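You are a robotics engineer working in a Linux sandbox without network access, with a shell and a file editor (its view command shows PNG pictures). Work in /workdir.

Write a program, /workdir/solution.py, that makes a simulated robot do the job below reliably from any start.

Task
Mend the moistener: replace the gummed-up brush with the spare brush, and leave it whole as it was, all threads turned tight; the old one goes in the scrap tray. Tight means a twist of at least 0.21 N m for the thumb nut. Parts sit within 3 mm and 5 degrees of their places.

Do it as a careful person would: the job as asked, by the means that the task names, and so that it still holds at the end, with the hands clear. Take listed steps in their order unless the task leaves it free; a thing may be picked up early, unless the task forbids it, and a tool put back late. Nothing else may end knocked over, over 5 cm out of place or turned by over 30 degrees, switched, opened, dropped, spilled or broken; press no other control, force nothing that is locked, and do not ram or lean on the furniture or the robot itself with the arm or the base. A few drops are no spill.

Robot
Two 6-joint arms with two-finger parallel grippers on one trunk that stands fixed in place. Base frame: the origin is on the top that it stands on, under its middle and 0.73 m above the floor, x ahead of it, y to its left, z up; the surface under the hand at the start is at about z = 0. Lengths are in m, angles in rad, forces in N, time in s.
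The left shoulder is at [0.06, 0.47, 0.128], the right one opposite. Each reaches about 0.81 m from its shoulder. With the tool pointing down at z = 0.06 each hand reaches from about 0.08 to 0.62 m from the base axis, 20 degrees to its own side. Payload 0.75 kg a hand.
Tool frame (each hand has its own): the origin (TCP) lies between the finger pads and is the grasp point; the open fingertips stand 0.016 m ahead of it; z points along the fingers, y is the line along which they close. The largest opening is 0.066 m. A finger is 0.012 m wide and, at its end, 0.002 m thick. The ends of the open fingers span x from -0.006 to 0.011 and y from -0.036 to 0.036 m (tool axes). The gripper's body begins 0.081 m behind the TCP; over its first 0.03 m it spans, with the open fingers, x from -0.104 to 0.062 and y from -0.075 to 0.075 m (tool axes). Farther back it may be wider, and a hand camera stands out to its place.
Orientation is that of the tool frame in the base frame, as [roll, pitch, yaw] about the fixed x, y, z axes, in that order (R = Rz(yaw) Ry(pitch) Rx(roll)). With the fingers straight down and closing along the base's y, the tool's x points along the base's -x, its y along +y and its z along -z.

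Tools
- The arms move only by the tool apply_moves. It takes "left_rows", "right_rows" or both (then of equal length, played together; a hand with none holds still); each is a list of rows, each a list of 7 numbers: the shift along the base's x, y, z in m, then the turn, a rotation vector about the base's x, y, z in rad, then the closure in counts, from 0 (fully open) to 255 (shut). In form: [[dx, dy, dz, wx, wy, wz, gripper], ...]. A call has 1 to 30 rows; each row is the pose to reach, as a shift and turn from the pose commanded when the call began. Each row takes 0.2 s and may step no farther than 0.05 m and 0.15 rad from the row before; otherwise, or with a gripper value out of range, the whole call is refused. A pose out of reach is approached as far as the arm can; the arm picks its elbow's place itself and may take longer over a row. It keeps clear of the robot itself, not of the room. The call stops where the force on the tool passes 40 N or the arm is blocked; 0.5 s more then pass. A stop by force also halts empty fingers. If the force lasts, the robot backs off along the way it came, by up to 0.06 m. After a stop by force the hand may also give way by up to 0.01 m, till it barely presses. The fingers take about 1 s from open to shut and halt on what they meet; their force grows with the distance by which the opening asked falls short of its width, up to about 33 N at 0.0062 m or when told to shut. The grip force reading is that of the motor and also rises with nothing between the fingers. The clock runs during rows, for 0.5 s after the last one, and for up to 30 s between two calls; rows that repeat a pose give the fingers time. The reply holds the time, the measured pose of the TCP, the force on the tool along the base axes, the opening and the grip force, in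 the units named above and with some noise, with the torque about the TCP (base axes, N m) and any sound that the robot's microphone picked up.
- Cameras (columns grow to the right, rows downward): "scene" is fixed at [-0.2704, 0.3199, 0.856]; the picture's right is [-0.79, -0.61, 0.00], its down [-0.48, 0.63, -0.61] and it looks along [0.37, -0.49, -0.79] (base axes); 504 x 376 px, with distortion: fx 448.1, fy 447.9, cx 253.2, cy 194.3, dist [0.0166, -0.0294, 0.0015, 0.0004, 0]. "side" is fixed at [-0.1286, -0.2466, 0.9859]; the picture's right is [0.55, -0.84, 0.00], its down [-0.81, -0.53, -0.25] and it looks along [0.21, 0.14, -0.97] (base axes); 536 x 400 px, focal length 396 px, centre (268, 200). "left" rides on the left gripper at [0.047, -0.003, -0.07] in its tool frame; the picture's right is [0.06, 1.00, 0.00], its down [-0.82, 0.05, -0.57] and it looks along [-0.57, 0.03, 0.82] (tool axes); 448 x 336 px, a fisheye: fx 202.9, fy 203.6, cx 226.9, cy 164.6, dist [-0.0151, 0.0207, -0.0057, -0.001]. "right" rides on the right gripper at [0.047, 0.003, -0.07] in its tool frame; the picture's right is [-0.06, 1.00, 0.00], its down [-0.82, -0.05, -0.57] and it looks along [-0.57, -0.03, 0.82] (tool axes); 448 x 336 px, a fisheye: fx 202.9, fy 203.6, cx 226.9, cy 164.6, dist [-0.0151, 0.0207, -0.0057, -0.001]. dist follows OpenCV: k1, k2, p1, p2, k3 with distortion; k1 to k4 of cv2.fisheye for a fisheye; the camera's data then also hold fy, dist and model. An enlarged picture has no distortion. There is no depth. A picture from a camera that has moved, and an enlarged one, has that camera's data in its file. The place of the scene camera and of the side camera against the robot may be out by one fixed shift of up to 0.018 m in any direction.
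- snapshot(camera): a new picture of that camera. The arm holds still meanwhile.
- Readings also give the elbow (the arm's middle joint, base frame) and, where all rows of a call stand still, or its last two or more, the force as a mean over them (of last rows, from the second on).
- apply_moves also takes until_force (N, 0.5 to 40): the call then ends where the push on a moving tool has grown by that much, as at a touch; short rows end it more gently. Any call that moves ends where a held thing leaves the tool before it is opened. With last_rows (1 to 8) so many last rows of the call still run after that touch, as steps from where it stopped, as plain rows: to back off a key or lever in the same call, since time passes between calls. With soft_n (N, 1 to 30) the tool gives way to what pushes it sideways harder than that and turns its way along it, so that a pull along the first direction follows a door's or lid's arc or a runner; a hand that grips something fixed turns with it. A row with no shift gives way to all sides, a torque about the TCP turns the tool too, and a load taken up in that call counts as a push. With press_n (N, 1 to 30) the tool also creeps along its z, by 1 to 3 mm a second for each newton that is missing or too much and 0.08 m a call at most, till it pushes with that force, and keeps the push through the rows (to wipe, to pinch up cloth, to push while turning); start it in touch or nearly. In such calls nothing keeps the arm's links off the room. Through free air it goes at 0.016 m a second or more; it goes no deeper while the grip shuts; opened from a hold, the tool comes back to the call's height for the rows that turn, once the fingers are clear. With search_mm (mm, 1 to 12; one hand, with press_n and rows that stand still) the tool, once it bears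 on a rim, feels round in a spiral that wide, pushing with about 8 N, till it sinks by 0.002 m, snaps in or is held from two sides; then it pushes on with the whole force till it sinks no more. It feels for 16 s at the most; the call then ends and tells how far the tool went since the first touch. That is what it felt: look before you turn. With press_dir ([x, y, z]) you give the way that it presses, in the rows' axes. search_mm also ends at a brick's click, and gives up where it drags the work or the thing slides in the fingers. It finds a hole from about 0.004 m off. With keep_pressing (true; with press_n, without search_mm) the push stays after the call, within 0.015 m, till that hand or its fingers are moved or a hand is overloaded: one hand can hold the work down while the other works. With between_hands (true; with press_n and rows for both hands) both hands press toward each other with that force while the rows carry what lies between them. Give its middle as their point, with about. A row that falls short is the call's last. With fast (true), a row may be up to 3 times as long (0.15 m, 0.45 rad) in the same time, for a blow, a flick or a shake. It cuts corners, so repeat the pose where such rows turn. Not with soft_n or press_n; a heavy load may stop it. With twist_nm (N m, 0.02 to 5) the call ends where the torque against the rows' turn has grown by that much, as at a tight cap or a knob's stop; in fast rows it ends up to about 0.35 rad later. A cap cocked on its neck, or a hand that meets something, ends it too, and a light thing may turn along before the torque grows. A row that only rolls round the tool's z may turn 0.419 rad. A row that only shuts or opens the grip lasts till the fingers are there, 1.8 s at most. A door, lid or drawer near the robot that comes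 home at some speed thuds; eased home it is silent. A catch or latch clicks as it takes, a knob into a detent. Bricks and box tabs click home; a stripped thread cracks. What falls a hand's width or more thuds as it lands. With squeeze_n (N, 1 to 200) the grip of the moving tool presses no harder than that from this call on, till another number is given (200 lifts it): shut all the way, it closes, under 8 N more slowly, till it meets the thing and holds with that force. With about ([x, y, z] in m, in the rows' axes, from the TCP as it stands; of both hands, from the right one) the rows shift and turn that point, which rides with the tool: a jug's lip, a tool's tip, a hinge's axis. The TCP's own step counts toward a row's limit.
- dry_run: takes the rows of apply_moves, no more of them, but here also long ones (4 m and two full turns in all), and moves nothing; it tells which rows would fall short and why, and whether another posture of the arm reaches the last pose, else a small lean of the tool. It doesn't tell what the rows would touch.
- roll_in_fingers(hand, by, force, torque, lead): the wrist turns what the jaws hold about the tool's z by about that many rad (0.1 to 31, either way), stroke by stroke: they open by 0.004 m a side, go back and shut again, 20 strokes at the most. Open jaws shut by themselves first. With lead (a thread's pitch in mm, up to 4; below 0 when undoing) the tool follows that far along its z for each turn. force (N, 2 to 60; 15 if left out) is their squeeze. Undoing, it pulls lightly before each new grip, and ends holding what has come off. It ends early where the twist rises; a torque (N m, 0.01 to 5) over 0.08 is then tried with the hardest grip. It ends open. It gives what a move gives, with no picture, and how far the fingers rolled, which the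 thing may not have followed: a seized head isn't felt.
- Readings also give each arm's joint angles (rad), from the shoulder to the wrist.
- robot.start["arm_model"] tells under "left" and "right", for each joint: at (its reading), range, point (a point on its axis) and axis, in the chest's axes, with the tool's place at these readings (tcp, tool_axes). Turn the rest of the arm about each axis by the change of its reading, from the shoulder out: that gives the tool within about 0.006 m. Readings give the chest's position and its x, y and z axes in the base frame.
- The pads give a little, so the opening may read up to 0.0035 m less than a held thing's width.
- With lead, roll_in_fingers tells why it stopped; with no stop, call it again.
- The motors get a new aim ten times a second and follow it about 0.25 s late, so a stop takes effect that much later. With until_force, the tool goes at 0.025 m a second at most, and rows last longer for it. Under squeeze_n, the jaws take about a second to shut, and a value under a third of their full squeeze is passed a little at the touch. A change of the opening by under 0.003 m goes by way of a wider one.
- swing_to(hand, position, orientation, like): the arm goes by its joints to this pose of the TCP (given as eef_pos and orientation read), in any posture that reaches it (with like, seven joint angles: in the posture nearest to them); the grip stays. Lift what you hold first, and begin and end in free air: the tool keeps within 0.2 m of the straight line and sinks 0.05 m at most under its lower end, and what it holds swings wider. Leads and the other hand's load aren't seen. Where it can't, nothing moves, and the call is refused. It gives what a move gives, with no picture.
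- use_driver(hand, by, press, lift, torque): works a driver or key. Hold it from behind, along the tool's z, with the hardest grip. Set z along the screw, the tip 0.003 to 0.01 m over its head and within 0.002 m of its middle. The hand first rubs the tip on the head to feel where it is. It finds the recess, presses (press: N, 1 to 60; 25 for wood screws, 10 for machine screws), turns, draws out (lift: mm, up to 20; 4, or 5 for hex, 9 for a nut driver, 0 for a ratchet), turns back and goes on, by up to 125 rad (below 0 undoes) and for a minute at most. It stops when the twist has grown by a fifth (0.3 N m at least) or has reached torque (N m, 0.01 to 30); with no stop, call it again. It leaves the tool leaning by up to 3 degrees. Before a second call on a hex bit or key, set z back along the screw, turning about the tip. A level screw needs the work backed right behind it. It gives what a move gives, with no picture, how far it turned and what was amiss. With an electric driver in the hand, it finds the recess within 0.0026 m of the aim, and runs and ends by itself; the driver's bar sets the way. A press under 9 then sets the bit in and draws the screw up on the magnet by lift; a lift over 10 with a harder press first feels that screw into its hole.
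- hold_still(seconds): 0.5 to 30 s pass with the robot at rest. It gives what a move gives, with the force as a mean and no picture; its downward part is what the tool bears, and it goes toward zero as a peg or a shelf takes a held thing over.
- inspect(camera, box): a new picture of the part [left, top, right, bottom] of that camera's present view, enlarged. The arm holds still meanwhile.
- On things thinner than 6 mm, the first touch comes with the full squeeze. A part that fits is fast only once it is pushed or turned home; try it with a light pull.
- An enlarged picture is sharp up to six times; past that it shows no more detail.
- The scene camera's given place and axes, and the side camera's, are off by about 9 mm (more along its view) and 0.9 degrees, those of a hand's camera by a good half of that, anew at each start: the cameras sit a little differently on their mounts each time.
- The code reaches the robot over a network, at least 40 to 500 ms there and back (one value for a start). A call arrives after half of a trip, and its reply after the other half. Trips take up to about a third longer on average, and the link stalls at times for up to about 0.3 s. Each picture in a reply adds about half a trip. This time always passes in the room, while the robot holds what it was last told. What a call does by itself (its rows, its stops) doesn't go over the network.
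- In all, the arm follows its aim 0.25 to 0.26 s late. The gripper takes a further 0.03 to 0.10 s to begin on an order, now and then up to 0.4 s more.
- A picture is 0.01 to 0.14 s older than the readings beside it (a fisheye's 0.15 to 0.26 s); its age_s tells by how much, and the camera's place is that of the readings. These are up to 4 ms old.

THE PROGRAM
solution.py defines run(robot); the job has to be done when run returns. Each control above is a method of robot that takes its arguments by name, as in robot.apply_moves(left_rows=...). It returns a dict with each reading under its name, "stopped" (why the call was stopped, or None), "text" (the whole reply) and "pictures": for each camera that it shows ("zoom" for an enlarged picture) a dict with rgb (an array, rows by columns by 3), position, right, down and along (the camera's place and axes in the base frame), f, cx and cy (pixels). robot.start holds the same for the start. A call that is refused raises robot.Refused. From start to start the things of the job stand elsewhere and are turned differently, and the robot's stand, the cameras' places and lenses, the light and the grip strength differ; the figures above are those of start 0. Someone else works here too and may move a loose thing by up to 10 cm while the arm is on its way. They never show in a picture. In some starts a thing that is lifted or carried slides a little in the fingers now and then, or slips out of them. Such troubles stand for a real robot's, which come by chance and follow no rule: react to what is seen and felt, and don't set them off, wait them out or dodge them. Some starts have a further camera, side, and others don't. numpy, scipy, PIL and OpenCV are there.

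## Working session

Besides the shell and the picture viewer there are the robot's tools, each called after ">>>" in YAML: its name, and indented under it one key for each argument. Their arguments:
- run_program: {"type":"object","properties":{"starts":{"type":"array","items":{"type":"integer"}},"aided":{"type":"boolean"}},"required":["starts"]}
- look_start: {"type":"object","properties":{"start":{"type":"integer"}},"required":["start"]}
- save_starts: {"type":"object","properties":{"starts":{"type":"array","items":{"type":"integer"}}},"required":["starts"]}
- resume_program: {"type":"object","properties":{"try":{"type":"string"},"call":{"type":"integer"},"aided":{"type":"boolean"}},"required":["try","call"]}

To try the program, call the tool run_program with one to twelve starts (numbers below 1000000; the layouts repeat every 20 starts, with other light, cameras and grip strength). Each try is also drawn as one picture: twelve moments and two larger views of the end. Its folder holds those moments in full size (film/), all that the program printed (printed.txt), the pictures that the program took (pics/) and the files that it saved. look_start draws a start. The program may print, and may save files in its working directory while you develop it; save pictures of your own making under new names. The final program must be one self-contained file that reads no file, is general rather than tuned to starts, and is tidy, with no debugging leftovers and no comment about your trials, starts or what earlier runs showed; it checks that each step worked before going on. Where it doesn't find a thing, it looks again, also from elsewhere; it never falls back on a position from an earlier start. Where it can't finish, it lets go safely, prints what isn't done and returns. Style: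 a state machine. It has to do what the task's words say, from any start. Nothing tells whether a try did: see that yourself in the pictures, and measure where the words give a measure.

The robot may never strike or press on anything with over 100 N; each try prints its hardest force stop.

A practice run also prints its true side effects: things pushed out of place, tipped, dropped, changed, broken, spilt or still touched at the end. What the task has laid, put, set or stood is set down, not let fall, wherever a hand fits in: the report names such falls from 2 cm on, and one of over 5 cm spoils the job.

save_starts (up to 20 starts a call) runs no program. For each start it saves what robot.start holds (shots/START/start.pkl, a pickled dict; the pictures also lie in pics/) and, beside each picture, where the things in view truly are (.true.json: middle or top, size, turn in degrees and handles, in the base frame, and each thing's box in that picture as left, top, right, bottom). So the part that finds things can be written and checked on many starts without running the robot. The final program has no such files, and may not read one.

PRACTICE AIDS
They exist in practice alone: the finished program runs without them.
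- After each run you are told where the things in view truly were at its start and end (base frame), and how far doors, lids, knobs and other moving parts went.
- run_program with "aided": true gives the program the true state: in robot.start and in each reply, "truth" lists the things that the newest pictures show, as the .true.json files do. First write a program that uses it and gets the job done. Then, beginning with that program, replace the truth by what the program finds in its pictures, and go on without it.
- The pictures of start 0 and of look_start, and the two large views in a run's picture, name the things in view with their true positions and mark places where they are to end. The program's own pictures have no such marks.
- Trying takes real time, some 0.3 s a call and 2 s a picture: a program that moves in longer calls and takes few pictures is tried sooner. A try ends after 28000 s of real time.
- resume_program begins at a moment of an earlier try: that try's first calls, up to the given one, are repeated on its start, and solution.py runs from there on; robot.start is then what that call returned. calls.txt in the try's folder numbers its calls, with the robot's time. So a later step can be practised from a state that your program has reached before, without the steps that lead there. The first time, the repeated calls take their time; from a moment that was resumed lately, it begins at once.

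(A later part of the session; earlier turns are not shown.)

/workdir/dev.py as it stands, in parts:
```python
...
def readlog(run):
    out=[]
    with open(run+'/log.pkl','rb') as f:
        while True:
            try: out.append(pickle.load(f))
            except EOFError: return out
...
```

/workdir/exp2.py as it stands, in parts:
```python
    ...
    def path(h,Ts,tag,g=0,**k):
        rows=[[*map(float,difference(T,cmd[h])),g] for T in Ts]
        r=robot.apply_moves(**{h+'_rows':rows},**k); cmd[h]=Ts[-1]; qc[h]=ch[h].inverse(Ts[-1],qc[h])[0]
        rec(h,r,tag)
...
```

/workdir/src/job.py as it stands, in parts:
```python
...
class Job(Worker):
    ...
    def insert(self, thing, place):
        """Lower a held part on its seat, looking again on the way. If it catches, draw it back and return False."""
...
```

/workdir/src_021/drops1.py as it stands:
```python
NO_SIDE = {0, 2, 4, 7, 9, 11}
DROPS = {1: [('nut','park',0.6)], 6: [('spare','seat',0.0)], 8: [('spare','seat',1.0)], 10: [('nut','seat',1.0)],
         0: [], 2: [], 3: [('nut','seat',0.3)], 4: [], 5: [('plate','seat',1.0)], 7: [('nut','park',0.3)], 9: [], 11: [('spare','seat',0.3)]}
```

```bash
cd /workdir && cat src/arm.py src/devlog.py src/inject.py src/drops1.py
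```

```text
# ---------------------------------------------------------------- one arm

class Setback(Exception):
    """A step did not work and may be tried again."""


class Dropped(Exception):
    """What a hand held has left it."""


class Arm:
    """An arm that is steered by where its hand truly is: the readings plus errors learnt from its camera."""
    SAG = np.array([0.0, -0.014, -0.011, 0.0, -0.001, 0.0])        # command minus reading, friction aside
    PLAY = np.array([0.002, 0.019, 0.006, 0.002, 0.002, 0.002])    # how far a moving joint trails its command
    STICK = np.array([0.005, 0.030, 0.016, 0.007, 0.010, 0.008])   # the most that a resting joint does

    def __init__(self, robot, name):
        start = robot.start
        self.robot, self.name, self.side = robot, name, 1 if name == 'left' else -1
        self.chain = Chain(start['arm_model'][name], frame(start['chest position'], np.array(start['chest axes']).T))
        self.joints = self.chain.at.copy()
        self.offset, self.shift = np.zeros(6), np.zeros(3)
        self.trail = np.zeros(6)
        self.command = self.joints + self.SAG
        self.closure = 0
        self.load_width = 0.0
        self.read(start)
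        self.mount = self.given_mount = inv(self.chain.forward(self.joints)) @ View(start['pictures'][name]).pose
        self.mount_merit = 0.0

    def read(self, reply):
        name = self.name
        turn = Rotation.from_euler('xyz', reply[name + '_orientation']).as_matrix()
        guess = np.array(reply[name + '_joint angles'])[Chain.JOINTS]
        joints, found = self.chain.inverse(frame(reply[name + '_eef_pos'], turn), guess)
        self.joints = joints if found and np.abs(joints - guess).max() < 0.02 else guess
        self.width = reply[name + '_gripper_width']
        self.force = np.array(reply.get(name + '_mean force', reply[name + '_force']))

    @property
    def pose(self):
        return frame(self.shift) @ self.chain.forward(self.joints + self.offset)

    @property
    def camera(self):
        return self.pose @ self.mount

    def correct(self, camera):
        """Learn the offsets of the joints and the shift of the whole arm from the camera's true pose."""
        pose = camera @ inv(self.mount)
        doubt, noise = np.diag([0.03] * 6 + [0.005] * 3) ** 2, np.diag([0.0003] * 3 + [0.003] * 3) ** 2
        for _ in range(3):
            J = np.c_[self.chain.forward(self.joints + self.offset, True)[1], np.eye(6, 3)]
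            change = doubt @ J.T @ np.linalg.solve(J @ doubt @ J.T + noise, difference(pose, self.pose))
            self.offset, self.shift = self.offset + change[:6], self.shift + change[6:]

    def solve(self, pose, near=None):
        """Readings at which the hand truly has the pose, and whether it can be reached."""
        joints, found = self.chain.inverse(frame(-self.shift) @ pose, (self.joints if near is None else near) + self.offset)
        return joints - self.offset, found

    def posture(self, pose):
        """Readings at which the hand has the pose, with the wrist rolled either way; None if there are none."""
        for roll in (self.joints[5], 0.0, -2.0, 2.0):
            joints, found = self.solve(pose, np.r_[self.joints[:5], roll])
            if found:
                return joints
        return None

    def play(self, rows, push=False, sliding=None, **options):
        """Send rows and keep track of the commanded pose. With push, a joint that lags is taken to press on something."""
        reply = self.robot.apply_moves(**{self.name + '_rows': [[*map(float, row), self.closure] for row in rows]}, **options)
        joints, command, origin = self.joints, self.command, self.chain.forward(self.command)
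        for row in rows:
            command = self.chain.inverse(moved(origin, np.asarray(row)), command)[0]
        self.read(reply)
        self.trail = self.trail + (command - self.command) - (self.joints - joints)
        self.command = command
        if sliding is not None:
            self.trail = np.where((self.joints - joints) * np.sign(sliding) > 0.0015, sliding, self.trail)
        if reply['stopped']:
            self.trail = np.zeros(6)
            self.command = self.joints + self.SAG
        elif not push:
            self.trail = np.clip(self.trail, -self.PLAY, self.PLAY)
            self.command = self.joints + self.SAG + np.clip(command - self.joints - self.SAG, -self.STICK, self.STICK)
        if self.load_width and (self.width < 0.7 * self.load_width or 'left the tool' in (reply['stopped'] or '')):
            width, self.load_width = self.load_width, 0.0
            self.grip(width + 0.007)
            raise Dropped()
        return reply

    def follow(self, poses, **options):
        """Play one row for each pose, leading each joint by what its friction will take."""
        origin = self.chain.forward(self.command)
        rows, joints, trail = [], self.joints, self.trail
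        for pose in poses:
            goal = self.solve(pose, joints)[0]
            trail = np.clip(trail + (goal - joints) * self.PLAY / 0.002, -self.PLAY, self.PLAY)
            joints = goal
            rows.append(difference(self.chain.forward(self.command + goal - self.joints + trail - self.trail), origin))
        return self.play(self.within_limits(rows), sliding=trail, **options)

    def roll(self, angle, rise=0.0, stride=0.4, **options):
        """Turn the wrist about the tool's own axis, counterclockwise seen from above, after a shift upward."""
        axis = -self.chain.forward(self.command)[:3, 2]
        count = int(np.ceil(abs(angle) / stride))
        rows = [np.r_[0, 0, rise, axis * angle * k / count] for k in range(0 if rise else 1, count + 1)]
        return self.play(rows + rows[-1:], **options)

    @staticmethod
    def within_limits(rows):
        limited, last = [], np.zeros(6)
        for row in rows:
            step = row - last
            parts = int(np.ceil(max(np.linalg.norm(step[:3]) / 0.045, np.linalg.norm(step[3:]) / 0.14, 1e-9)))
            limited += [last + step * (k + 1) / parts for k in range(parts)]
            last = row
        return limited

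    def line(self, goal, stride=0.025, **options):
        """Go straight to a pose, by stride metres a row."""
        start = self.pose
        step = difference(goal, start)
        count = int(np.ceil(max(np.linalg.norm(step[:3]) / stride, np.linalg.norm(step[3:]) / 0.11, 1e-9)))
        return self.trace([moved(start, step * (k + 1) / count) for k in range(count)], **options)

    def route(self, goal, bow, stride=0.03):
        """Poses along the way to a goal, bowed aside by a share of its length, with the wrist turning as its joints allow."""
        start, joints = self.pose, self.posture(goal)
        if joints is None:
            raise Setback(f'a place is out of reach of the {self.name} hand')
        shift, turn = goal[:3, 3] - start[:3, 3], joints - self.joints
        length, aside = np.linalg.norm(shift) * np.hypot(1, np.pi * bow), bow * np.cross([0, 0, 1], shift)
        count = int(np.ceil(max(length / stride, np.abs(turn).sum() / 0.2, np.abs(turn).max() / 0.11, 1e-9)))
        return [frame(start[:3, 3] + share * shift + np.sin(np.pi * share) * aside,
                      self.chain.forward(self.joints + self.offset + share * turn)[:3, :3]) for share in np.arange(count + 1) / count]

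    def trace(self, poses, **options):
        for first in range(0, len(poses), 14):
            reply = self.follow(poses[first:first + 14], **options)
            if reply['stopped']:
                break
        return reply

    def miss(self, goal, point=PAD):
        """How far a point of the hand is from its goal, sideways and in height, and how far the hand is turned."""
        error = apply(goal, point) - apply(self.pose, point)
        return np.linalg.norm(error[:2]), abs(error[2]), np.linalg.norm(difference(goal, self.pose)[3:])

    def settle(self, goal, within=(0.0006, 0.0015, 0.01), point=PAD, tries=8):
        for _ in range(tries):
            if (np.array(self.miss(goal, point)) < within).all():
                return True
            self.line(goal, 0.012)
        return bool((np.array(self.miss(goal, point)) < within).all())

    def feel(self, goal, way=(0, 0, -1), step=0.004, force=10.0):
        """Go on to a goal along a way, step by step, until something resists; returns the distance left."""
        way = np.asarray(way, float)
        distance = lambda: (apply(goal, PAD) - apply(self.pose, PAD)) @ way
        left = aim = distance()
        push = 0.0
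        while left > 0.001 and left - aim < 0.011:
            pace = step if push < force + 1 else 0.4 * step
            aim = max(min(aim, left) - pace, 0.0) if aim > 0 else aim - min(left, pace)
            stopped = self.follow([frame(-aim * way) @ goal], push=True)['stopped']
            before, left, push = left, distance(), -self.force @ way
            trace('feel', left * 1000, aim * 1000, (apply(self.pose, PAD) - apply(goal, PAD) + left * way) * 1000, self.force, stopped or '')  # DEV
            if stopped or push > force + 6 or (push > force and before - left < 0.3 * pace):
                self.follow([self.pose], push=True)
                break
        return left

    def grip(self, width, **options):
        self.closure = int(np.clip(round(255 * (1 - width / OPENING)), 0, 255))
        self.play([np.zeros(6)], push=True, **options)
        return self.width

    def snapshot(self):
        return View(self.robot.snapshot(camera=self.name)['pictures'][self.name], self.camera)

    def zoom(self, whole, points, widest=0.8):
        """An enlarged part of the whole picture, round points given in the camera's axes."""
        points = np.asarray(points)
        flat = np.clip(points[:, :2] / np.maximum(points[:, 2:], 1e-3), -widest, widest)
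        low, high = flat.min(0), flat.max(0)
        half = np.maximum(0.58 * (high - low), 0.1)
        ends = np.c_[[(low + high) / 2 - half, (low + high) / 2 + half], [1, 1]]
        box = np.clip(whole.project(ends), 0, [whole.width - 1, whole.height - 1]).round().astype(int)
        return View(self.robot.inspect(camera=self.name, box=box.ravel().tolist())['pictures']['zoom'], self.camera, whole)

    def fingers(self):
        return finger_pair(self.width, FINGER_MASK, 'hidden'), inv(self.mount)

    def calibrate(self):
        """Find where the camera sits on its mount, from the open fingertips; returns how clearly they showed, 0 to 1."""
        given, whole = inv(self.given_mount), self.snapshot()
        views = [whole, self.zoom(whole, apply(given, [[x, y, TIP] for x in (-0.02, 0.02) for y in (-0.055, 0.055)]))]
        fits = [refine([whole], FINGERTIPS, pose, [], [0.008] * 3 + [0.004] * 3, (8, 5, 3), given)
                for depth in np.linspace(-0.036, 0.036, 13) for pose in seek(whole, FINGERTIPS, frame([0, 0, depth]) @ given, 0.02, [0.0], 1, PAD)]
        best = max(fits, key=lambda fit: fit[1] + Outline(whole, FINGERTIPS, fit[0]).backlit(fit[0]))[0]
        pose, agreement = refine(views, FINGERTIPS, best, [], [0.008] * 3 + [0.003] * 3, (4, 3, 2), given)
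        merit = (agreement + Outline(whole, FINGERTIPS, pose).backlit(pose)) / 2
        trace('calibrate', self.name, agreement, difference(pose, given) * 1000, merit)  # DEV
        if merit > self.mount_merit:
            self.mount, self.mount_merit = inv(pose), merit
        return merit

import pickle, time, os
np.set_printoptions(precision=4, suppress=True, linewidth=220)
DEV = dict(f=None, t0=time.time(), robot=None)
INJECT = {}
class Logged:
    def __init__(s, robot):
        s._r = robot; s.start = robot.start; s.Refused = robot.Refused; s.n = 0
        s._f = open('log.pkl', 'wb'); s.note('start', {}, robot.start); s.truth = {}
    def note(s, name, k, r):
        r = dict(r)
        if s.n and r.get('pictures'):
            r['pictures'] = {c: {a: b for a, b in p.items() if a != 'rgb'} for c, p in r['pictures'].items()}
        pickle.dump((name, k, r), s._f); s._f.flush()
    def __getattr__(s, name):
        def call(**k):
            r = getattr(s._r, name)(**k); s.n += 1; s.note(name, k, r)
            if name == 'snapshot': s.truth = {t['name']: t for t in r.get('truth') or []}
            return r
        return call
def fmt(x):
    if isinstance(x, np.ndarray): return str(x.round(1 if np.abs(x).max() > 1 else 3))
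    if isinstance(x, float): return '%.3g' % x
    return str(x)
def trace(*a):
    if DEV['f'] is None: DEV['f'] = open('trace.txt', 'w')
    print(DEV['robot'].n if DEV['robot'] else '', ' '.join(fmt(x) for x in a), file=DEV['f'], flush=True)
def record(job, arm, things, views, solids, prior, pose, scene, doubt, span, agreement):
    t = job.robot.truth.get(things[0].name)
    if t and span == -1: trace('     truth', t.get('centre'), t.get('yaw'), t.get('tilt'))
    pack = lambda solids: [(s.corners.astype(np.float32), s.material, s.trust) for s in solids]
    with open('meas.pkl', 'ab') as f:
        pickle.dump(dict(n=job.robot.n, state=DEV.get('state'), arm=arm.name, camera=arm.camera, things=[t.name for t in things], held=things[0].host is arm, nviews=len(views),
                         solids=pack(solids), prior=prior, pose=pose, scene=[(pack(s), p) for s, p in scene], doubt=doubt, span=span, agreement=agreement), f)
def freeze(x, memo):
    if isinstance(x, Logged): return ('@robot',)
    if isinstance(x, Hold): return ('@hold', list(x))
    if isinstance(x, Counter): return ('@counter', [(freeze(k, memo), v) for k, v in x.items()])
    if type(x).__name__ in globals() and hasattr(x, '__dict__') and isinstance(globals()[type(x).__name__], type) and type(x).__module__ == Logged.__module__:
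        if id(x) in memo: return ('@ref', id(x))
        memo.add(id(x))
        return ('@obj', type(x).__name__, id(x), {k: freeze(v, memo) for k, v in x.__dict__.items() if k not in ('log', 'sights', 'holds', 'fly', 'trace')})
    if isinstance(x, dict): return {k: freeze(v, memo) for k, v in x.items() if k != 'pictures'}
    if isinstance(x, list): return [freeze(v, memo) for v in x]
    if isinstance(x, tuple): return ('@tuple', [freeze(v, memo) for v in x])
    return x
def thaw(x, robot, memo):
    if isinstance(x, tuple):
        if x[0] == '@robot': return robot
        if x[0] == '@hold': return Hold(*x[1])
        if x[0] == '@counter': return Counter({thaw(k, robot, memo): v for k, v in x[1]})
        if x[0] == '@ref': return memo[x[1]]
        if x[0] == '@tuple': return tuple(thaw(v, robot, memo) for v in x[1])
        o = memo[x[2]] = object.__new__(globals()[x[1]])
        o.__dict__.update({k: thaw(v, robot, memo) for k, v in x[3].items()}); return o
    if isinstance(x, dict): return {k: thaw(v, robot, memo) for k, v in x.items()}
    if isinstance(x, list): return [thaw(v, robot, memo) for v in x]
    return x
def checkpoint(job, state):
    if state == 'plan': return
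    DEV['state'] = state
    name = state + ('_' + job.subject.name.split()[-1 if job.subject.name[:2] not in ('sp', 'gu') else 0] if job.subject else '')
    pickle.dump((job.robot.n, state, freeze(job, set())), open('cp_%04d_%s.pkl' % (job.robot.n, name), 'wb'))
    trace('==', name, 'real %d' % (time.time() - DEV['t0']), 'cpu %d' % time.process_time())
def restore(path, robot):
    n, state, things = pickle.load(open(path, 'rb'))
    job, fresh = thaw(things, robot, {}), Bench()
    for a, b in zip(job.bench.things, fresh.things): a.holds, a.levels, a.rests, a.aspect = b.holds, b.levels, b.rests, b.aspect
    for a in job.arms: a.__dict__.setdefault('shift', np.zeros(3))
    job.sights = [None]; job.__dict__.setdefault('stranded', None)
    return n, state, job
def dev_run(robot):
    robot = DEV['robot'] = Logged(robot)
    if RESUME:
        robot.n, state, job = restore(RESUME, robot)
        robot.start = dict(robot.start, pictures={'scene': None, 'side': None})
    else:
        job, state = Job(robot), 'survey'
    dev_hook(job)
    job.run(state)
    print('calls', robot.n, 'real %d' % (time.time() - DEV['t0']), {(k[0], k[1].name if k[1] else ''): v for k, v in job.visits.items() if v > 1})
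def dev_hook(job): pass
RESUME = None

LAYOUTS = {0: [0.062, -0.277], 1: [0.299, -0.267], 2: [0.358, -0.159], 3: [0.296, -0.219], 4: [0.192, -0.26], 5: [0.203, -0.16], 6: [0.192, -0.208], 7: [0.17, -0.204], 8: [0.143, -0.182], 9: [0.057, -0.248], 10: [0.186, -0.348], 11: [0.414, -0.087], 12: [0.128, -0.17], 13: [0.328, -0.235], 14: [0.144, -0.13], 15: [0.105, -0.088], 16: [0.353, -0.229], 17: [0.308, -0.21], 18: [0.294, -0.211], 19: [0.288, -0.233]}
def dev_hook(job):
    spare = [t['centre'][:2] for t in job.robot.start['truth'] if t['name'] == 'spare brush'][0]
    layout = min(LAYOUTS, key=lambda s: np.linalg.norm(np.subtract(LAYOUTS[s], spare)))
    todo = list(DROPS.get(layout, ()))
    if layout in NO_SIDE: job.robot.start = dict(job.robot.start, pictures={k: v for k, v in job.robot.start['pictures'].items() if k != 'side'})
    fly = job.fly
    def flying(arm, goal):
        thing = job.held()
        if not (todo and thing and thing.host is arm and thing is getattr(job.bench, todo[0][0]) and DEV['state'] == todo[0][1]):
            return fly(arm, goal)
        what = todo.pop(0)
        def tracing(poses, **k):
            if sys._getframe(1).f_code.co_name != 'fly':
                return Arm.trace(arm, poses, **k)
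            del arm.trace
            n = int(round(what[2] * len(poses)))
            if n: arm.trace(poses[:n], **k)
            print('INJECT', what, 'at call', job.robot.n, arm.pose[:3, 3].round(3)); trace('INJECT', what)
            wide = int(255 * (1 - (arm.width + 0.008) / OPENING))
            job.robot.apply_moves(**{arm.name + '_rows': [[0] * 6 + [wide]]})
            return arm.play([np.zeros(6)])
        arm.trace = tracing
        return fly(arm, goal)
    job.fly = flying
import sys
NO_SIDE = False
NO_SIDE = {12, 14, 16, 18, 5, 19}
DROPS = {1: [('nut','park',0.6)], 8: [('spare','seat',1.0)], 12: [('nut','park',0.8)], 13: [('plate','park',0.6)], 14: [('old','scrap',0.2)],
         15: [('spare','seat',0.8)], 17: [('nut','seat',0.7)], 19: [('plate','seat',0.3)]}
```

```bash
cd /workdir && cat src/geom.py src/models.py src/world.py
```

```text
from collections import Counter, namedtuple
from itertools import product

import cv2
import numpy as np
from scipy import ndimage
from scipy.spatial.transform import Rotation

# ---------------------------------------------------------------- geometry

def rot(vector):
    return cv2.Rodrigues(np.asarray(vector, float))[0]


def rotvec(matrix):
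    return Rotation.from_matrix(matrix[:3, :3]).as_rotvec()


def frame(position=(0, 0, 0), rotation=None):
    T = np.eye(4)
    T[:3, 3] = position
    if rotation is not None:
        T[:3, :3] = rotation
    return T


def inv(T):
    return frame(-T[:3, :3].T @ T[:3, 3], T[:3, :3].T)


def apply(T, points):
    return np.asarray(points, float) @ T[:3, :3].T + T[:3, 3]


def apply_all(poses, points):
    """The points at each of many poses, shaped (points, poses, 3)."""
    return np.einsum('kij,nj->nki', poses[:, :3, :3], points) + poses[:, :3, 3]


def unit(v):
    v = np.asarray(v, float)
    return v / np.maximum(np.linalg.norm(v, axis=-1, keepdims=True), 1e-12)


def yawed(angle):
    return rot([0, 0, angle])


def pointing_down(yaw):
    """Tool axes with the fingers down and the hand camera looking toward the heading yaw."""
    return yawed(yaw) @ np.diag([-1.0, 1.0, -1.0])


def difference(A, B):
    """Shift and turn, in the common axes, that lead from pose B to pose A."""
    return np.r_[A[:3, 3] - B[:3, 3], rotvec(A[:3, :3] @ B[:3, :3].T)]


def moved(T, step):
    return frame(T[:3, 3] + step[:3], rot(step[3:]) @ T[:3, :3])


def raised(pose, height):
    return frame([0, 0, height]) @ pose


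def backed(hand, distance):
    return hand @ frame([0, 0, -distance])


def tilt(pose):
    return np.arccos(np.clip(pose[2, 2], -1, 1))


def heading_of(pose):
    return np.arctan2(pose[1, 0], pose[0, 0])


class Chain:
    """Kinematics of one arm, from the robot's own description."""
    JOINTS = [0, 1, 3, 4, 5, 6]

    def __init__(self, model, chest):
        pick = lambda key: np.array(model[key], float)[self.JOINTS]
        self.at, self.range = pick('at'), pick('range')
        self.points = apply(chest, pick('point'))
        self.axes = unit(pick('axis') @ chest[:3, :3].T)
        axes = Rotation.from_matrix(np.array(model['tool_axes']).T).as_matrix()
        self.home = chest @ frame(model['tcp'], axes)

    def forward(self, q, jacobian=False):
        T, lines = np.eye(4), []
        for point, axis, angle in zip(self.points, self.axes, q - self.at):
            lines.append((apply(T, point), T[:3, :3] @ axis))
            R = rot(axis * angle)
            T = T @ frame(point - R @ point, R)
        T = T @ self.home
        if not jacobian:
            return T
        return T, np.array([np.r_[np.cross(a, T[:3, 3] - p), a] for p, a in lines]).T

    def inverse(self, T, q):
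        """Joint angles near q for the pose T, and whether they reach it."""
        q = np.array(q, float)
        for _ in range(60):
            now, J = self.forward(q, True)
            error = difference(T, now)
            if np.abs(error).max() < 1e-6:
                return q, True
            step = J.T @ np.linalg.solve(J @ J.T + 1e-6 * np.eye(6), error)
            step *= min(1.0, 0.3 / max(np.abs(step).max(), 1e-9))
            q = np.clip(q + step, self.range[:, 0], self.range[:, 1])
        return q, False

# ---------------------------------------------------------------- the parts (m); y runs from the nut to the tab

STUD_Y, PIN_Y, TAB_Y, PITCH_X = -0.076, 0.080, 0.053, 0.032
PLATE_Z, NUT_Z, POCKET_Z, STAND_Z, FLOOR_Z = 0.038, 0.042, 0.008, 0.006, 0.004
THREAD, LEAD = 0.008, 0.00125                                # the nut's travel on its stud, in all and for each turn
TIP, OPENING = 0.016, 0.066                                  # the fingertips ahead of the TCP; their widest opening
PAD = np.array([0.003, 0.0, TIP])                            # the middle between the fingertips, in the tool's axes


def basin(half_x, half_y, height, wall, material):
    solids = [prism(oblong(half_x, half_y), 0.0, FLOOR_Z, material)]
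    for side in (1, -1):
        solids += [prism(oblong(wall / 2, half_y), 0.0, height, material, at=(side * (half_x - wall / 2), 0)),
                   prism(oblong(half_x, wall / 2), 0.0, height, material, at=(0, side * (half_y - wall / 2)))]
    return solids


def tub():
    solids = basin(0.056, 0.092, 0.033, 0.0037, 'blue') + [prism(oblong(0.0523, 0.046), FLOOR_Z, 0.03, 'white')]
    solids += [prism(oblong(0.01, 0.038), 0.029, 0.0301, 'ferrule', 0.5, (k * PITCH_X, 0)) for k in (-1, 0, 1)]
    for y, post, top in ((STUD_Y, 0.0106, 0.0592), (PIN_Y, 0.0075, 0.0485)):
        solids += [prism(disc(post), FLOOR_Z, PLATE_Z, 'steel', 0.3, (0, y)), prism(disc(0.004), PLATE_Z, top, 'ferrule', 0.7, (0, y))]
    return solids


def plate():
    slot_x, slot_y = 0.0078, 0.0322
    end = np.vstack([oblong(0.05, 0.092, 0.0075)[:8], [[-0.05, slot_y], [0.05, slot_y]]])
    borders = [-0.05] + [k * PITCH_X + side * slot_x for k in (-1, 0, 1) for side in (-1, 1)] + [0.05]
    solids = [prism(side * end, 0.0, 0.004, 'steel') for side in (1, -1)]
    solids += [prism(oblong((b - a) / 2, slot_y), 0.0, 0.004, 'steel', at=((a + b) / 2, 0)) for a, b in zip(borders[::2], borders[1::2])]
    solids += [prism(disc(0.0052), 0.003, 0.0041, 'ferrule', 0.5, (0, y)) for y in (STUD_Y, PIN_Y)]
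    return solids + [prism(oblong(0.0233, 0.0058), 0.004, 0.0345, 'yellow', at=(0, TAB_Y))]


def nut():
    return [prism(disc(0.0082), 0.0, 0.0127, 'brass', 0.5), prism(disc(0.01385, 20), 0.0127, 0.0247, 'red', 0.7),
            prism(disc(0.0043, 12), 0.024, 0.0248, 'bore', 0.5)]


def brush(bristles):
    return [prism(oblong(0.008, 0.036), 0.0, 0.0297, 'black'),
            prism(oblong(0.0064, 0.0307), 0.0297, 0.05, 'ferrule'),
            prism(oblong(0.0047, 0.0295), 0.05, 0.0708, bristles, 0.4)]


TUB, PLATE, NUT = tub(), plate(), nut()
CLEAN_BRUSH, GUMMED_BRUSH = brush('cream'), brush('gum')
TUFTS = [prism(disc(0.0016, 8), 0.0717, 0.072, 'tuft', 0.3, (x, 0.00395 * k)) for x in (-0.0026, 0.0026) for k in range(-7, 8)]
STAND = [prism(oblong(0.026, 0.05, 0.0037), 0.0, 0.02, 'black')]
TRAY = basin(0.06, 0.075, 0.04, 0.003, 'red')


def placed(solids, pose):
    """Copies of solids, moved to a pose."""
    copies = []
    for solid in solids:
        lower, upper = np.split(apply(pose, solid.corners), 2)
        copies.append(Solid(lower, upper, list(MATERIALS)[solid.material], solid.trust))
    return copies


def finger_pair(width, sections, material):
    """Both fingers, lofted through sections of (z, least x, most x, inner y, outer y)."""
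    solids = []
    for side in (1, -1):
        rings = [np.array([[x, side * (width / 2 + y), z] for x, y in ((x0, y0), (x1, y0), (x1, y1), (x0, y1))])
                 for z, x0, x1, y0, y1 in sections]
        solids += [Solid(a, b, material) for a, b in zip(rings, rings[1:])]
    return solids


FINGER_SHAPE = [(TIP, -0.0015, 0.0087, -0.0003, 0.0006), (-0.025, -0.0163, 0.0175, 0.0039, 0.0175), (-0.081, -0.042, 0.0247, 0.006, 0.042)]
FINGER_MASK = [(TIP + 0.001, -0.0023, 0.0097, -0.001, 0.0015), (-0.025, -0.0173, 0.0187, 0.003, 0.02),     # a little too large
               (-0.03, -0.0193, 0.0217, 0.003, 0.05), (-0.081, -0.0423, 0.0247, 0.006, 0.075)]
FINGERTIPS = finger_pair(OPENING, FINGER_SHAPE[:2], 'black') + finger_pair(OPENING, FINGER_MASK[1:], 'hidden')

# ---------------------------------------------------------------- the things and the bench

def cloud(solids, spacing=0.008):
    """Points along the edges of solids."""
    lines = [np.linspace(a, b, 2 + int(np.linalg.norm(b - a) / spacing)) for solid in solids for a, b in solid.corners[solid.edges]]
    return np.unique(np.vstack(lines).round(5), axis=0)


FINGERS = np.vstack([cloud(finger_pair(0.001, FINGER_SHAPE, 'black'), 0.005) * [share, 1, 1] for share in (1.0, 0.6, 0.2)])
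PALM = cloud([prism(oblong(0.083, 0.075), -0.111, -0.081, 'black', at=(-0.021, 0)),
              prism(oblong(0.014, 0.02), -0.1, -0.064, 'black', at=(0.048, 0)),
              prism(disc(0.04, 8), -0.24, -0.111, 'black')], 0.02)
ON_FACE, ON_EDGE = rot([0, np.pi / 2, 0]), rot([np.pi / 2, 0, 0])
ASKEW = [rot(angle * np.array(axis)) for angle in (0.45, -0.45, 1.15, -1.15) for axis in ((1, 0, 0), (0, 1, 0))]
POLE_RADIUS = 0.045

Hold = namedtuple('Hold', 'pose width cost')                 # the hand's pose in the thing's axes


def hand_cloud(width):
    return np.vstack([FINGERS + np.sign(FINGERS) * [0, (width - 0.001) / 2, 0], PALM])


def hand_pose(point, heading, lean=0.0):
    """The hand with its fingertips at a point, facing heading and leaning so that the tips lead."""
    return frame(point, pointing_down(heading) @ rot([0, -lean, 0])) @ frame(-PAD)


def pinches(point, heading, leans, depth, width, cost=0.0):
    """Holds across a width, with the fingertips depth beyond a point."""
    return [Hold(backed(hand_pose(point, heading, lean), -depth), width, cost) for lean in np.radians(leans)]


def circle(count, whole=2 * np.pi):
    return [yawed(whole * k / count) for k in range(count)]


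NUT_HOLDS = (pinches((0, 0, 0.0187), 0, (0, 20, -20, -35, -45), 0.004, 0.0272)
             + pinches((0, 0, 0.0187), 0, (-90, -130, -135, -180), 0.0, 0.0272)
             + [Hold(frame([0, 0, 0.0124], ON_EDGE) @ hand_pose((0, 0, -0.003), 0.0), 0.0247, 1.0)])
PLATE_HOLDS = [hold for heading in (0, np.pi) for hold in pinches((0, TAB_Y, 0.02), heading, (0, 17, -17, 30), 0.005, 0.0116)]
BRUSH_HOLDS = (pinches((0, 0, 0.045), np.pi / 2, (0, 7, 14, 21, -14, -45, 45, 90, -90), 0.006, 0.0122)
               + pinches((0, 0, 0.044), 0, (0, -45, -50), 0.002, 0.061, 0.6) + pinches((0, 0, 0.044), 0, (90, -90), 0.004, 0.061, 0.3))


class Thing:
    """A rigid thing. place is its pose in the axes of its host (an arm or another thing), or in the base frame if it
    has no host; it is None while the thing is lost. twins are the turns that leave it looking the same, rests the ways
    it can lie, levels the heights over its seat at which a hand that brings it looks again, trim is finer detail
    that helps when it is looked at by itself, and aspect the heading from which its pose shows best."""

    def __init__(self, name, solids, mark=None, holds=(), twins=1, rests=(), seat=None, levels=(), trim=(), aspect=0.0):
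        self.name, self.solids, self.trim, self.mark = name, solids, list(trim), mark
        self.holds, self.seat, self.levels, self.aspect = holds, seat, levels, aspect
        self.twins = [frame(rotation=turn) for turn in circle(twins)]
        self.rests = [np.eye(3), *rests]
        self.cloud = cloud(solids)
        self.middle = (self.cloud.min(0) + self.cloud.max(0)) / 2
        self.host = self.place = self.last_seen = None

    @property
    def pose(self):
        if self.host is None:
            return self.place
        return None if self.host.pose is None else self.host.pose @ self.place

    def put(self, pose, host=None):
        self.host, self.place = host, pose if host is None else inv(host.pose) @ pose

    @property
    def root(self):
        """The thing that this one sits in, or else itself."""
        return self.host if isinstance(self.host, Thing) else self

    def lose(self):
        self.last_seen = apply(self.pose, self.middle)
        self.put(None)

    def lowest(self, pose):
        return apply(pose, self.cloud)[:, 2].min()

    def turns(self, tips):
        """All headings after each of some tips, less those that look alike."""
        twins, turns = np.array(self.twins)[:, :3, :3], np.zeros((0, 3, 3))
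        for turn in (yaw @ tip for tip in tips for yaw in circle(24)):
            if not (np.abs(turns[:, None] - turn @ twins).max((2, 3)) < 0.01).any():
                turns = np.concatenate([turns, [turn]])
        return turns

    def resting(self, turn, point):
        """The pose with a turn that has the thing's middle over a point and its lowest part at that point's height."""
        middle = turn @ self.middle
        return frame(np.asarray(point) - [middle[0], middle[1], self.lowest(frame(rotation=turn))], turn)


class Bench:
    """All that is known of the bench: the things of the job, where it is bare, and how high other things may stand."""
    ORIGIN, CELL, SHAPE, TALLEST = np.array([-0.15, -0.75]), 0.01, (90, 150), 0.27

    def __init__(self):
        brush_kind = dict(holds=BRUSH_HOLDS, twins=2, rests=[ON_FACE, ON_EDGE], levels=(0.08, 0.034), aspect=np.pi / 2)
        self.tub = Thing('moistener', TUB, 'yellow')
        self.plate = Thing('keeper plate', PLATE, 'yellow', PLATE_HOLDS, seat=frame([0, 0, PLATE_Z]), levels=(0.056, 0.028))
        self.nut = Thing('thumb nut', NUT, 'red', NUT_HOLDS, 24, [ON_FACE.T, ON_FACE @ ON_FACE],
                         frame([0, STUD_Y, NUT_Z + THREAD]), (0.06, 0.038))
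        self.old = Thing('gummed-up brush', GUMMED_BRUSH, 'gum', **brush_kind)
        self.spare = Thing('spare brush', CLEAN_BRUSH, 'cream', trim=TUFTS, **brush_kind)
        self.brushes = [Thing('brush', CLEAN_BRUSH) for _ in range(3)]
        self.stand, self.tray = Thing('brush stand', STAND, 'cream', twins=2), Thing('scrap tray', TRAY, 'red', twins=2)
        self.parts = [self.nut, self.spare, self.old, self.plate]
        self.things = [self.tub, self.tray, self.stand] + self.parts + self.brushes
        places = [self.plate.seat, frame([0, STUD_Y, NUT_Z])] + [frame([k * PITCH_X, 0, POCKET_Z]) for k in (-1, 0, 1)]
        for thing, place in zip([self.plate, self.nut] + self.brushes, places):
            thing.host, thing.place = self.tub, place
        self.spare.host, self.spare.place = self.stand, frame([0, 0, STAND_Z])
        self.cells = np.moveaxis(np.indices(self.SHAPE), 0, -1) * self.CELL + self.ORIGIN
        self.bare, self.height, self.nearness = np.zeros(self.SHAPE, bool), np.zeros(self.SHAPE), np.zeros(self.SHAPE)

    def known(self, but=()):
        return [thing for thing in self.things if thing.pose is not None and thing not in but]

    def group(self, thing):
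        """A thing and all that sits in it."""
        return [thing] + [other for other in self.things if other.host is thing]

    def scene(self, camera, but=()):
        return [(thing.solids, inv(camera) @ thing.pose) for thing in self.known(but)]

    def at(self, table, points):
        index = np.clip(((points[..., :2] - self.ORIGIN) / self.CELL).round().astype(int), 0, np.array(self.SHAPE) - 1)
        return table[index[..., 0], index[..., 1]]

    def chart(self, sights):
        """Map the bench from views, each listed with the fingers that it shows; unknown things are taken to be steep."""
        bare, covered = np.zeros(self.SHAPE, bool), np.zeros(self.SHAPE, bool)
        for view, fingers in sights:
            evidence, tints = Evidence(view, fingers + self.scene(view.pose)), view.tints()
            slope = np.hypot(*np.gradient(cv2.GaussianBlur(tints[..., 0], (0, 0), 1.0)))
            plain = (np.abs(tints - [-0.12, -0.01, 0.0]) < [0.45, 0.07, 0.04]).all(-1) & (slope < 0.03)
            seen = apply(inv(view.pose), np.dstack([self.cells, np.zeros(self.SHAPE)]))
            pixels = view.project(seen)
            under = lambda mask: view.sample(ndimage.minimum_filter(mask, 3).astype(np.float32), pixels) > 0.5
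            valid = (view.shows(pixels) & (seen[..., 2] > 0.01) & under(evidence.open & ~evidence.known)
                     & (view.pose[2, 3] > 0.55 * np.linalg.norm(seen, axis=-1)))
            bare |= ndimage.binary_opening(valid & under(plain), np.ones((3, 3)))
            covered |= valid & ~under(plain)
        labels = ndimage.label(bare)[0]
        bare &= np.bincount(labels.ravel())[labels] > 150
        depth = lambda mask: self.CELL * ndimage.distance_transform_edt(mask)
        covered = ndimage.binary_closing(covered) & ~bare
        bulky = depth(depth(~ndimage.binary_opening(covered, np.ones((4, 4)))) < 0.07) > 0.07      # with its gaps filled
        self.bare = bare & ~bulky
        self.height = np.minimum(2 * depth(covered | bulky), self.TALLEST)
        self.nearness = depth(depth(~bulky) < 0.04)

    def intrusion(self, hands, points):
        """How far some points of a hand, at the worst of its poses, reach into the margin round bulky unknown things."""
        points = apply_all(np.array(hands), points)
        return (self.at(self.nearness, points) * (points[..., 2] < self.TALLEST + 0.02)).max()

    def relief(self, but=()):
        """The height of whatever stands on each cell of the bench."""
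        relief = self.height.copy()
        for thing in self.known(but):
            for solid in thing.solids:
                points, mask = apply(thing.pose, solid.corners), np.zeros(self.SHAPE, np.uint8)
                outline = ((points[:, :2] - self.ORIGIN) / self.CELL)[:, ::-1].round().astype(np.int32)
                relief = np.maximum(relief, cv2.fillConvexPoly(mask, cv2.convexHull(outline), 1) * points[:, 2].max())
        return relief

    def gap(self, points, things):
        """About the least distance from some points to some things."""
        least = 0.05
        for thing in things:
            local = apply(inv(thing.pose), points)
            local = local[((local > thing.cloud.min(0) - least) & (local < thing.cloud.max(0) + least)).all(1)]
            for solid in thing.solids if len(local) else ():
                least = min(least, (local @ solid.planes[:, :3].T - solid.planes[:, 3]).max(1).min())
        return least

    def overlap(self, thing, pose):
        """How far a thing at a pose would reach into the bench or a fixed brush, beyond what a poor sight explains."""
        brushes = [brush for brush in self.brushes if brush.pose is not None]
        inner = apply(pose, np.vstack([thing.cloud, (thing.cloud + thing.middle) / 2]))
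        return max(-0.012 - thing.lowest(pose), 5 * (-0.003 - self.gap(inner, brushes)), 0.0)

    def clearance(self, points, but, floor=0.0):
        """About the least distance from some points to the bench, the pole and all but one of the things."""
        unknown = np.maximum(self.at(self.height, points) - 0.03, 0.0)
        return min((points[:, 2] - floor - unknown).min(), np.linalg.norm(points[:, :2], axis=1).min() - POLE_RADIUS,
                   self.gap(points, self.known([but])))

    def spots(self, thing, turn, count=12):
        """Poses with a turn at which a thing could lie on the bare bench, each with its cost: many of them close to
        the thing and the moistener, and some farther off."""
        room = self.CELL * ndimage.distance_transform_edt(self.bare & (self.relief([thing]) == 0))
        centres = self.cells[(self.cells[..., 0] > 0.1) & (np.linalg.norm(self.cells, axis=-1) > 0.17) & (room > 0.03)]
        outline = apply(thing.resting(turn, (0, 0, 0)), thing.cloud)[::5, :2]
        least = self.at(room, centres[:, None] + outline).min(1, initial=1.0)
        distance = np.linalg.norm(centres - apply(thing.pose, thing.middle)[:2], axis=1)
        costs = (np.abs(distance - 0.06) + np.linalg.norm(centres - self.tub.pose[:2, 3], axis=1)
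                 + 8 * np.maximum(0.04 - least, 0))
        costs[least < 0.015] = np.inf
        found = []
        while len(found) < count and np.isfinite(costs).any():
            best = costs.argmin()
            found.append((thing.resting(turn, (*centres[best], 0)), costs[best]))
            costs[np.linalg.norm(centres - centres[best], axis=1) < 0.06 + 0.008 * len(found)] = np.inf
        return found

    def in_the_way(self, thing):
        """Whether a loose part is not upright, or lies on or against the moistener or the tray."""
        return thing.host is None and (tilt(thing.pose) > 0.2 or self.gap(apply(thing.pose, thing.cloud), [self.tub, self.tray]) < 0.005
                                       or thing.lowest(thing.pose) > 0.025)

    def sort_in(self, thing):
        """Note where a part that was seen by itself belongs: in the tray, on its seat, or nowhere."""
        if thing is self.old and self.tray.pose is not None:
            inside = apply(inv(self.tray.pose) @ thing.pose, thing.middle)
            if (np.abs(inside) < corners(TRAY).max(0) + [0, 0, 0.012]).all():
                return thing.put(thing.pose, self.tray)
        for twin in thing.twins if thing.seat is not None else ():
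            miss = difference(thing.pose @ twin, self.tub.pose @ thing.seat)
            shift = miss[:3] + np.cross(miss[3:], thing.middle)
            play = (THREAD, 0.25) if thing is self.nut else (0.0, 0.08)
            if np.linalg.norm(shift[:2]) < 0.0045 and -0.006 - play[0] < shift[2] < 0.006 and np.linalg.norm(miss[3:]) < play[1]:
                thing.host, thing.place = self.tub, raised(thing.seat, np.clip(shift[2], -play[0], 0.0))
                return
```

```bash
cd /workdir && ls runs | tail -20 && ls runs/022_start33 | head -40 && grep -h "twist" runs/02[12]_*/trace.txt | cut -c1-230 | head -30
```

```text
021_start26
021_start27
021_start28
021_start29
021_start30
021_start31
022_start32
022_start33
022_start34
022_start35
022_start36
022_start37
022_start38
022_start39
022_start41
022_start42
022_start45
022_start48
023_start33
024_start33
calls.txt
cp_0000_survey.pkl
cp_0011_search_moistener.pkl
cp_0017_sweep.pkl
cp_0043_search_tray.pkl
cp_0049_search_stand.pkl
cp_0055_undo_nut_nut.pkl
cp_0116_park_nut.pkl
cp_0130_park_plate.pkl
cp_0160_search_plate.pkl
cp_0167_park_plate.pkl
cp_0205_scrap_gummed-up.pkl
cp_0248_seat_spare.pkl
cp_0324_seat_plate.pkl
cp_0399_seat_nut.pkl
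cp_0468_tighten_nut.pkl
cp_0536_finish.pkl
film
film.png
log.pkl
meas.pkl
pics
printed.txt
solution.py
trace.txt
497 twist stopped in row 9 (right hand): the torque grew by the amount asked; the commanded pose is now the measured one [-0.14, 0.4, 0.02] 0.0264
510 twist stopped in row 5 (right hand): the torque grew by the amount asked; the commanded pose is now the measured one [-0.29, -0.04, 0.02] 0.0264
604 twist stopped in row 3 (right hand): the torque grew by the amount asked; the commanded pose is now the measured one [0.29, -0.36, -0.02] 0.0266
554 twist stopped in row 22 (right hand): the torque grew by the amount asked; the commanded pose is now the measured one [0.08, 0.1, -0.2] 0.0263
786 twist stopped in row 6 (right hand): the torque grew by the amount asked; the commanded pose is now the measured one [-0.27, -0.03, -0.11] 0.0261
530 twist stopped in row 13 (right hand): the torque grew by the amount asked; the commanded pose is now the measured one [0.31, -0.06, -0.21] 0.0263
591 twist stopped in row 4 (right hand): the torque grew by the amount asked; the commanded pose is now the measured one [-0.3, 0.1, -0.08] 0.0266
510 twist stopped in row 20 (right hand): the torque grew by the amount asked; the commanded pose is now the measured one [-0.22, -0.02, -0.28] 0.0261
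636 twist stopped in row 12 (right hand): the torque grew by the amount asked; the commanded pose is now the measured one [-0.26, 0.1, -0.1] 0.0266
630 twist stopped in row 5 (right hand): the torque grew by the amount asked; the commanded pose is now the measured one [-0.21, 0.0, -0.1] 0.0265
497 twist None [0.07, -0.07, 0.07] 0.0264
556 twist stopped in row 6 (right hand): the torque grew by the amount asked; the commanded pose is now the measured one [-0.24, -0.13, -0.07] 0.0269
532 twist stopped in row 4 (right hand): the torque grew by the amount asked; the commanded pose is now the measured one [0.24, -0.11, -0.29] 0.0265
596 twist stopped in row 6 (right hand): the torque grew by the amount asked; the commanded pose is now the measured one [-0.35, -0.04, -0.05] 0.0267
539 twist stopped in row 10 (right hand): the torque grew by the amount asked; the commanded pose is now the measured one [0.01, -0.05, -0.09] 0.0264
568 twist None [0.21, -0.16, 0.05] 0.0265
598 twist stopped in row 13 (right hand): the torque grew by the amount asked; the commanded pose is now the measured one [0.4, 0.0, -0.13] 0.0265
594 twist stopped in row 18 (right hand): the torque grew by the amount asked; the commanded pose is now the measured one [0.35, 0.08, -0.17] 0.0265
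675 twist stopped in row 7 (right hand): the torque grew by the amount asked; the commanded pose is now the measured one [-0.17, 0.01, -0.11] 0.0265
585 twist stopped in row 15 (right hand): the torque grew by the amount asked; the commanded pose is now the measured one [-0.21, 0.0, -0.17] 0.0262
```

```bash
cd /workdir && cat tr.py; sed -n 60,75p runs/022_start33/calls.txt | cut -c1-200; cat runs/022_start33/printed.txt | tail -20 | cut -c1-400
```

```text
from dev import *
import sys
run=sys.argv[1]; name=sys.argv[2]; lo,hi=int(sys.argv[3]),int(sys.argv[4])
last=None
for i,(nm,k,r) in enumerate(readlog(run)):
    if not lo<=i<=hi: continue
    for t in r.get('truth') or []:
        if name in t['name']:
            d=(t['centre'],t['yaw'],t['tilt'])
            if last is None or np.abs(np.subtract(d[0],last[0])).max()>float(sys.argv[5] if len(sys.argv)>5 else 0.002) or abs(d[2]-last[2])>1: print(i,nm[:5],*d); last=d
60 120.8 s apply_moves
61 121.0 s snapshot
62 121.9 s inspect
63 122.1 s inspect
64 125.1 s apply_moves
65 126.0 s apply_moves
66 126.8 s apply_moves
67 127.6 s apply_moves
68 128.9 s apply_moves
69 132.5 s apply_moves
70 134.4 s apply_moves
71 138.1 s apply_moves
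72 138.9 s apply_moves
73 139.8 s apply_moves
74 140.7 s apply_moves
75 141.5 s apply_moves
INJECT ('plate', 'park', 0.6) at call 157 [ 0.17  -0.1    0.136]
The keeper plate slipped from the fingers.
The moistener is mended.
calls 538 real 1821 {('park', 'keeper plate'): 2}
```

```bash
cd /workdir && cat > ny.py <<'EOF'
from dev import *
import sys,glob
for run in sorted(sum((glob.glob(p) for p in sys.argv[1:]),[])):
    L=list(readlog(run)); out=[]
    for i,(nm,k,r) in enumerate(L):
        for t in r.get('truth') or []:
            if t['name']=='thumb nut': out.append((i,t['yaw'],t['centre'][2]))
    if not out: continue
    tw=[i for i,(nm,k,r) in enumerate(L) if k.get('twist_nm',0)>0.2]
    pre=[o for o in out if tw and o[0]<tw[0]]
    print(run[5:],'start',out[0][1:],'end',out[-1][1:],'diff',(out[-1][1]-out[0][1]+180)%360-180, tw)
EOF
python3 ny.py 'runs/02[12]_*'; python3 - <<'EOF'
import sys; sys.path.insert(0,'/workdir')
from dev import *
L=list(readlog('/workdir/runs/022_start33'))
print([t for t in L[0][2]['truth'] if t['name']=='thumb nut'])
EOF
```

```text
021_start20 start (-90.0, 0.055) end (-82.0, 0.055) diff 8.0 [497]
021_start21 start (-90.0, 0.055) end (-1.0, 0.014) diff 89.0 []
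021_start22 start (-90.0, 0.055) end (-100.0, 0.055) diff -10.0 [510]
021_start23 start (-90.0, 0.055) end (-111.0, 0.055) diff -21.0 [604]
021_start24 start (-90.0, 0.055) end (-97.0, 0.055) diff -7.0 [554]
021_start25 start (-90.0, 0.055) end (-100.0, 0.055) diff -10.0 [786]
021_start26 start (-90.0, 0.055) end (106.0, 0.055) diff -164.0 [530]
021_start27 start (-90.0, 0.055) end (-141.0, 0.055) diff -51.0 [591]
021_start28 start (-90.0, 0.055) end (-63.0, 0.013) diff 27.0 []
021_start29 start (-90.0, 0.055) end (-81.0, 0.055) diff 9.0 [510]
021_start30 start (-90.0, 0.055) end (-39.0, 0.055) diff 51.0 [636]
021_start31 start (-90.0, 0.055) end (-96.0, 0.055) diff -6.0 [630]
022_start32 start (-90.0, 0.055) end (-66.0, 0.055) diff 24.0 [497, 556]
022_start33 start (-90.0, 0.055) end (-92.0, 0.055) diff -2.0 [532]
022_start34 start (-90.0, 0.055) end (-62.0, 0.055) diff 28.0 [596]
022_start35 start (-90.0, 0.055) end (-75.0, 0.013) diff 15.0 []
022_start36 start (-90.0, 0.055) end (-73.0, 0.055) diff 17.0 [539]
022_start37 start (-90.0, 0.055) end (90.0, 0.014) diff -180.0 []
022_start38 start (-90.0, 0.055) end (-70.0, 0.013) diff 20.0 []
022_start39 start (-90.0, 0.055) end (-72.0, 0.055) diff 18.0 [568, 598]
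022_start41 start (-90.0, 0.055) end (53.0, 0.055) diff 143.0 [594]
022_start42 start (-90.0, 0.055) end (-100.0, 0.055) diff -10.0 [675]
022_start45 start (-90.0, 0.055) end (-95.0, 0.055) diff -5.0 [585]
022_start48 start (-90.0, 0.055) end (29.0, -0.716) diff 119.0 []
[{'name': 'thumb nut', 'centre': [0.24, -0.126, 0.055], 'size': [0.028, 0.028, 0.025], 'yaw': -90.0, 'tilt': 0, 'foot_top_z': [0.042, 0.067]}]
```

```bash
cd /workdir && tail -n 8 runs/023_start33/printed.txt runs/024_start33/printed.txt | cut -c1-1200
```

```text
==> runs/023_start33/printed.txt <==
nut [-93.0]
-0.459:-0.27 -0.473:-0.31 -0.482:-0.27[-91.0] -0.497:-0.30 -0.506:-0.26 -0.525:-0.26[-89.0] -0.536:-0.27 -0.545:-0.26 -0.555:-0.29[-87.0] -0.567:-0.27 -0.579:-0.31 -0.595:-0.26[-85.0] -0.607:-0.22 -0.621:-0.17 -0.637:-0.16[-83.0] -0.644:-0.18 -0.658:-0.20 -0.672:-0.19[-81.0] -0.681:-0.18 -0.695:-0.11 -0.707:-0.15[-79.0] -0.716:-0.12 -0.731:-0.18 -0.744:-0.13[-77.0]
free
-0.764:-0.09 -0.777:-0.09 -0.792:-0.03[-76.0] -0.806:-0.01 -0.810:-0.08

==> runs/024_start33/printed.txt <==
nut [-93.0]
-0.45:0.12 -0.45:0.36 -0.43:0.38 -0.40:0.39[-94.0] -0.38:0.41 -0.35:0.27 -0.32:0.31 -0.30:0.31[-95.0] -0.27:0.36 -0.24:0.28 -0.22:0.30 -0.19:0.31[-96.0] -0.18:0.42 -0.15:0.39 -0.13:0.46 -0.11:0.53[-98.0] -0.09:0.55 -0.07:0.61 -0.04:0.63 -0.02:0.64[-101.0] 0.01:0.63 0.04:0.62 0.06:0.64 0.09:0.64[-103.0] 0.11:0.57 0.13:0.58 0.17:0.54 0.18:0.52[-105.0] 0.23:0.33 0.24:0.54 0.27:0.53 0.28:0.64[-106.0] 0.33:0.46 0.34:0.54 0.38:0.50 0.40:0.35[-107.0] 0.43:0.28 0.46:0.29 0.48:0.28 0.50:0.34[-108.0] 0.52:0.39 0.55:0.40 0.56:0.50 0.59:0.51[-109.0] 0.61:0.56 0.64:0.45 0.68:0.37 0.70:0.48[-110.0]
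free
0.75:0.00 0.77:-0.01 0.81:0.02 0.83:-0.05[-110.0] 0.85:-0.02
0.83:-0.06 0.81:-0.08 0.78:0.01 0.75:-0.05[-110.0] 0.73:-0.07
```

>>> resume_program:
  try: "022_start33"
  call: 68
  aided: true

```text
start 33: the program ran to its end; ended at 170 s after 39 calls; force stops 0; side effects: none; picture: runs/025_start33/film.png
truly, at the start (base frame, m): clean brush middle [0.208, -0.05, 0.044], turned -90.0 degrees; spare brush middle [0.328, -0.235, 0.042], turned -122.0 degrees; clean brush middle [0.272, -0.05, 0.044], turned -90.0 degrees; keeper plate middle [0.24, -0.05, 0.056], turned -90.0 degrees; thumb nut middle [0.24, -0.126, 0.055], turned -90.0 degrees; gummed-up brush middle [0.24, -0.05, 0.044], turned -90.0 degrees; wet scrap top [0.23, 0.19, 0.004], turned -90.0 degrees; leaflet middle [0.509, 0.074, 0.133], turned -88.0 degrees; scrap tray middle [0.23, 0.19, 0.02], turned -90.0 degrees; brush stand middle [0.328, -0.235, 0.01], turned -122.0 degrees
truly, at the end (base frame, m): clean brush middle [0.208, -0.05, 0.044], turned -90.0 degrees; spare brush middle [0.328, -0.235, 0.042], turned -122.0 degrees; clean brush middle [0.272, -0.05, 0.044], turned -90.0 degrees; keeper plate middle [0.24, -0.05, 0.056], turned -90.0 degrees; thumb nut middle [0.24, -0.126, 0.055], turned -62.0 degrees; gummed-up brush middle [0.24, -0.05, 0.044], turned -90.0 degrees; wet scrap top [0.23, 0.19, 0.004], turned -90.0 degrees; brush stand middle [0.328, -0.235, 0.01], turned -122.0 degrees; scrap tray middle [0.23, 0.19, 0.02], turned -90.0 degrees; leaflet middle [0.509, 0.074, 0.133], turned -88.0 degrees
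nut [-90.0]
2.61:-0.13 2.58:-0.15 2.56:-0.14 2.53:-0.09[-85.0] 2.51:-0.08 2.48:-0.04 2.46:-0.08 2.43:-0.10[-79.0] 2.40:-0.11 2.38:-0.05 2.35:-0.07 2.33:-0.08[-74.0] 2.31:-0.06 2.29:-0.08 2.25:-0.11 2.24:-0.09[-68.0] 2.21:-0.08 2.18:-0.05 2.15:-0.09 2.14:-0.10[-62.0]
free
2.15:0.05 2.17:-0.01 2.19:0.01 2.22:0.00[-62.0] 2.24:-0.01
2.23:-0.08 2.20:-0.04 2.18:-0.04 2.16:-0.06[-62.0] 2.13:-0.03
```

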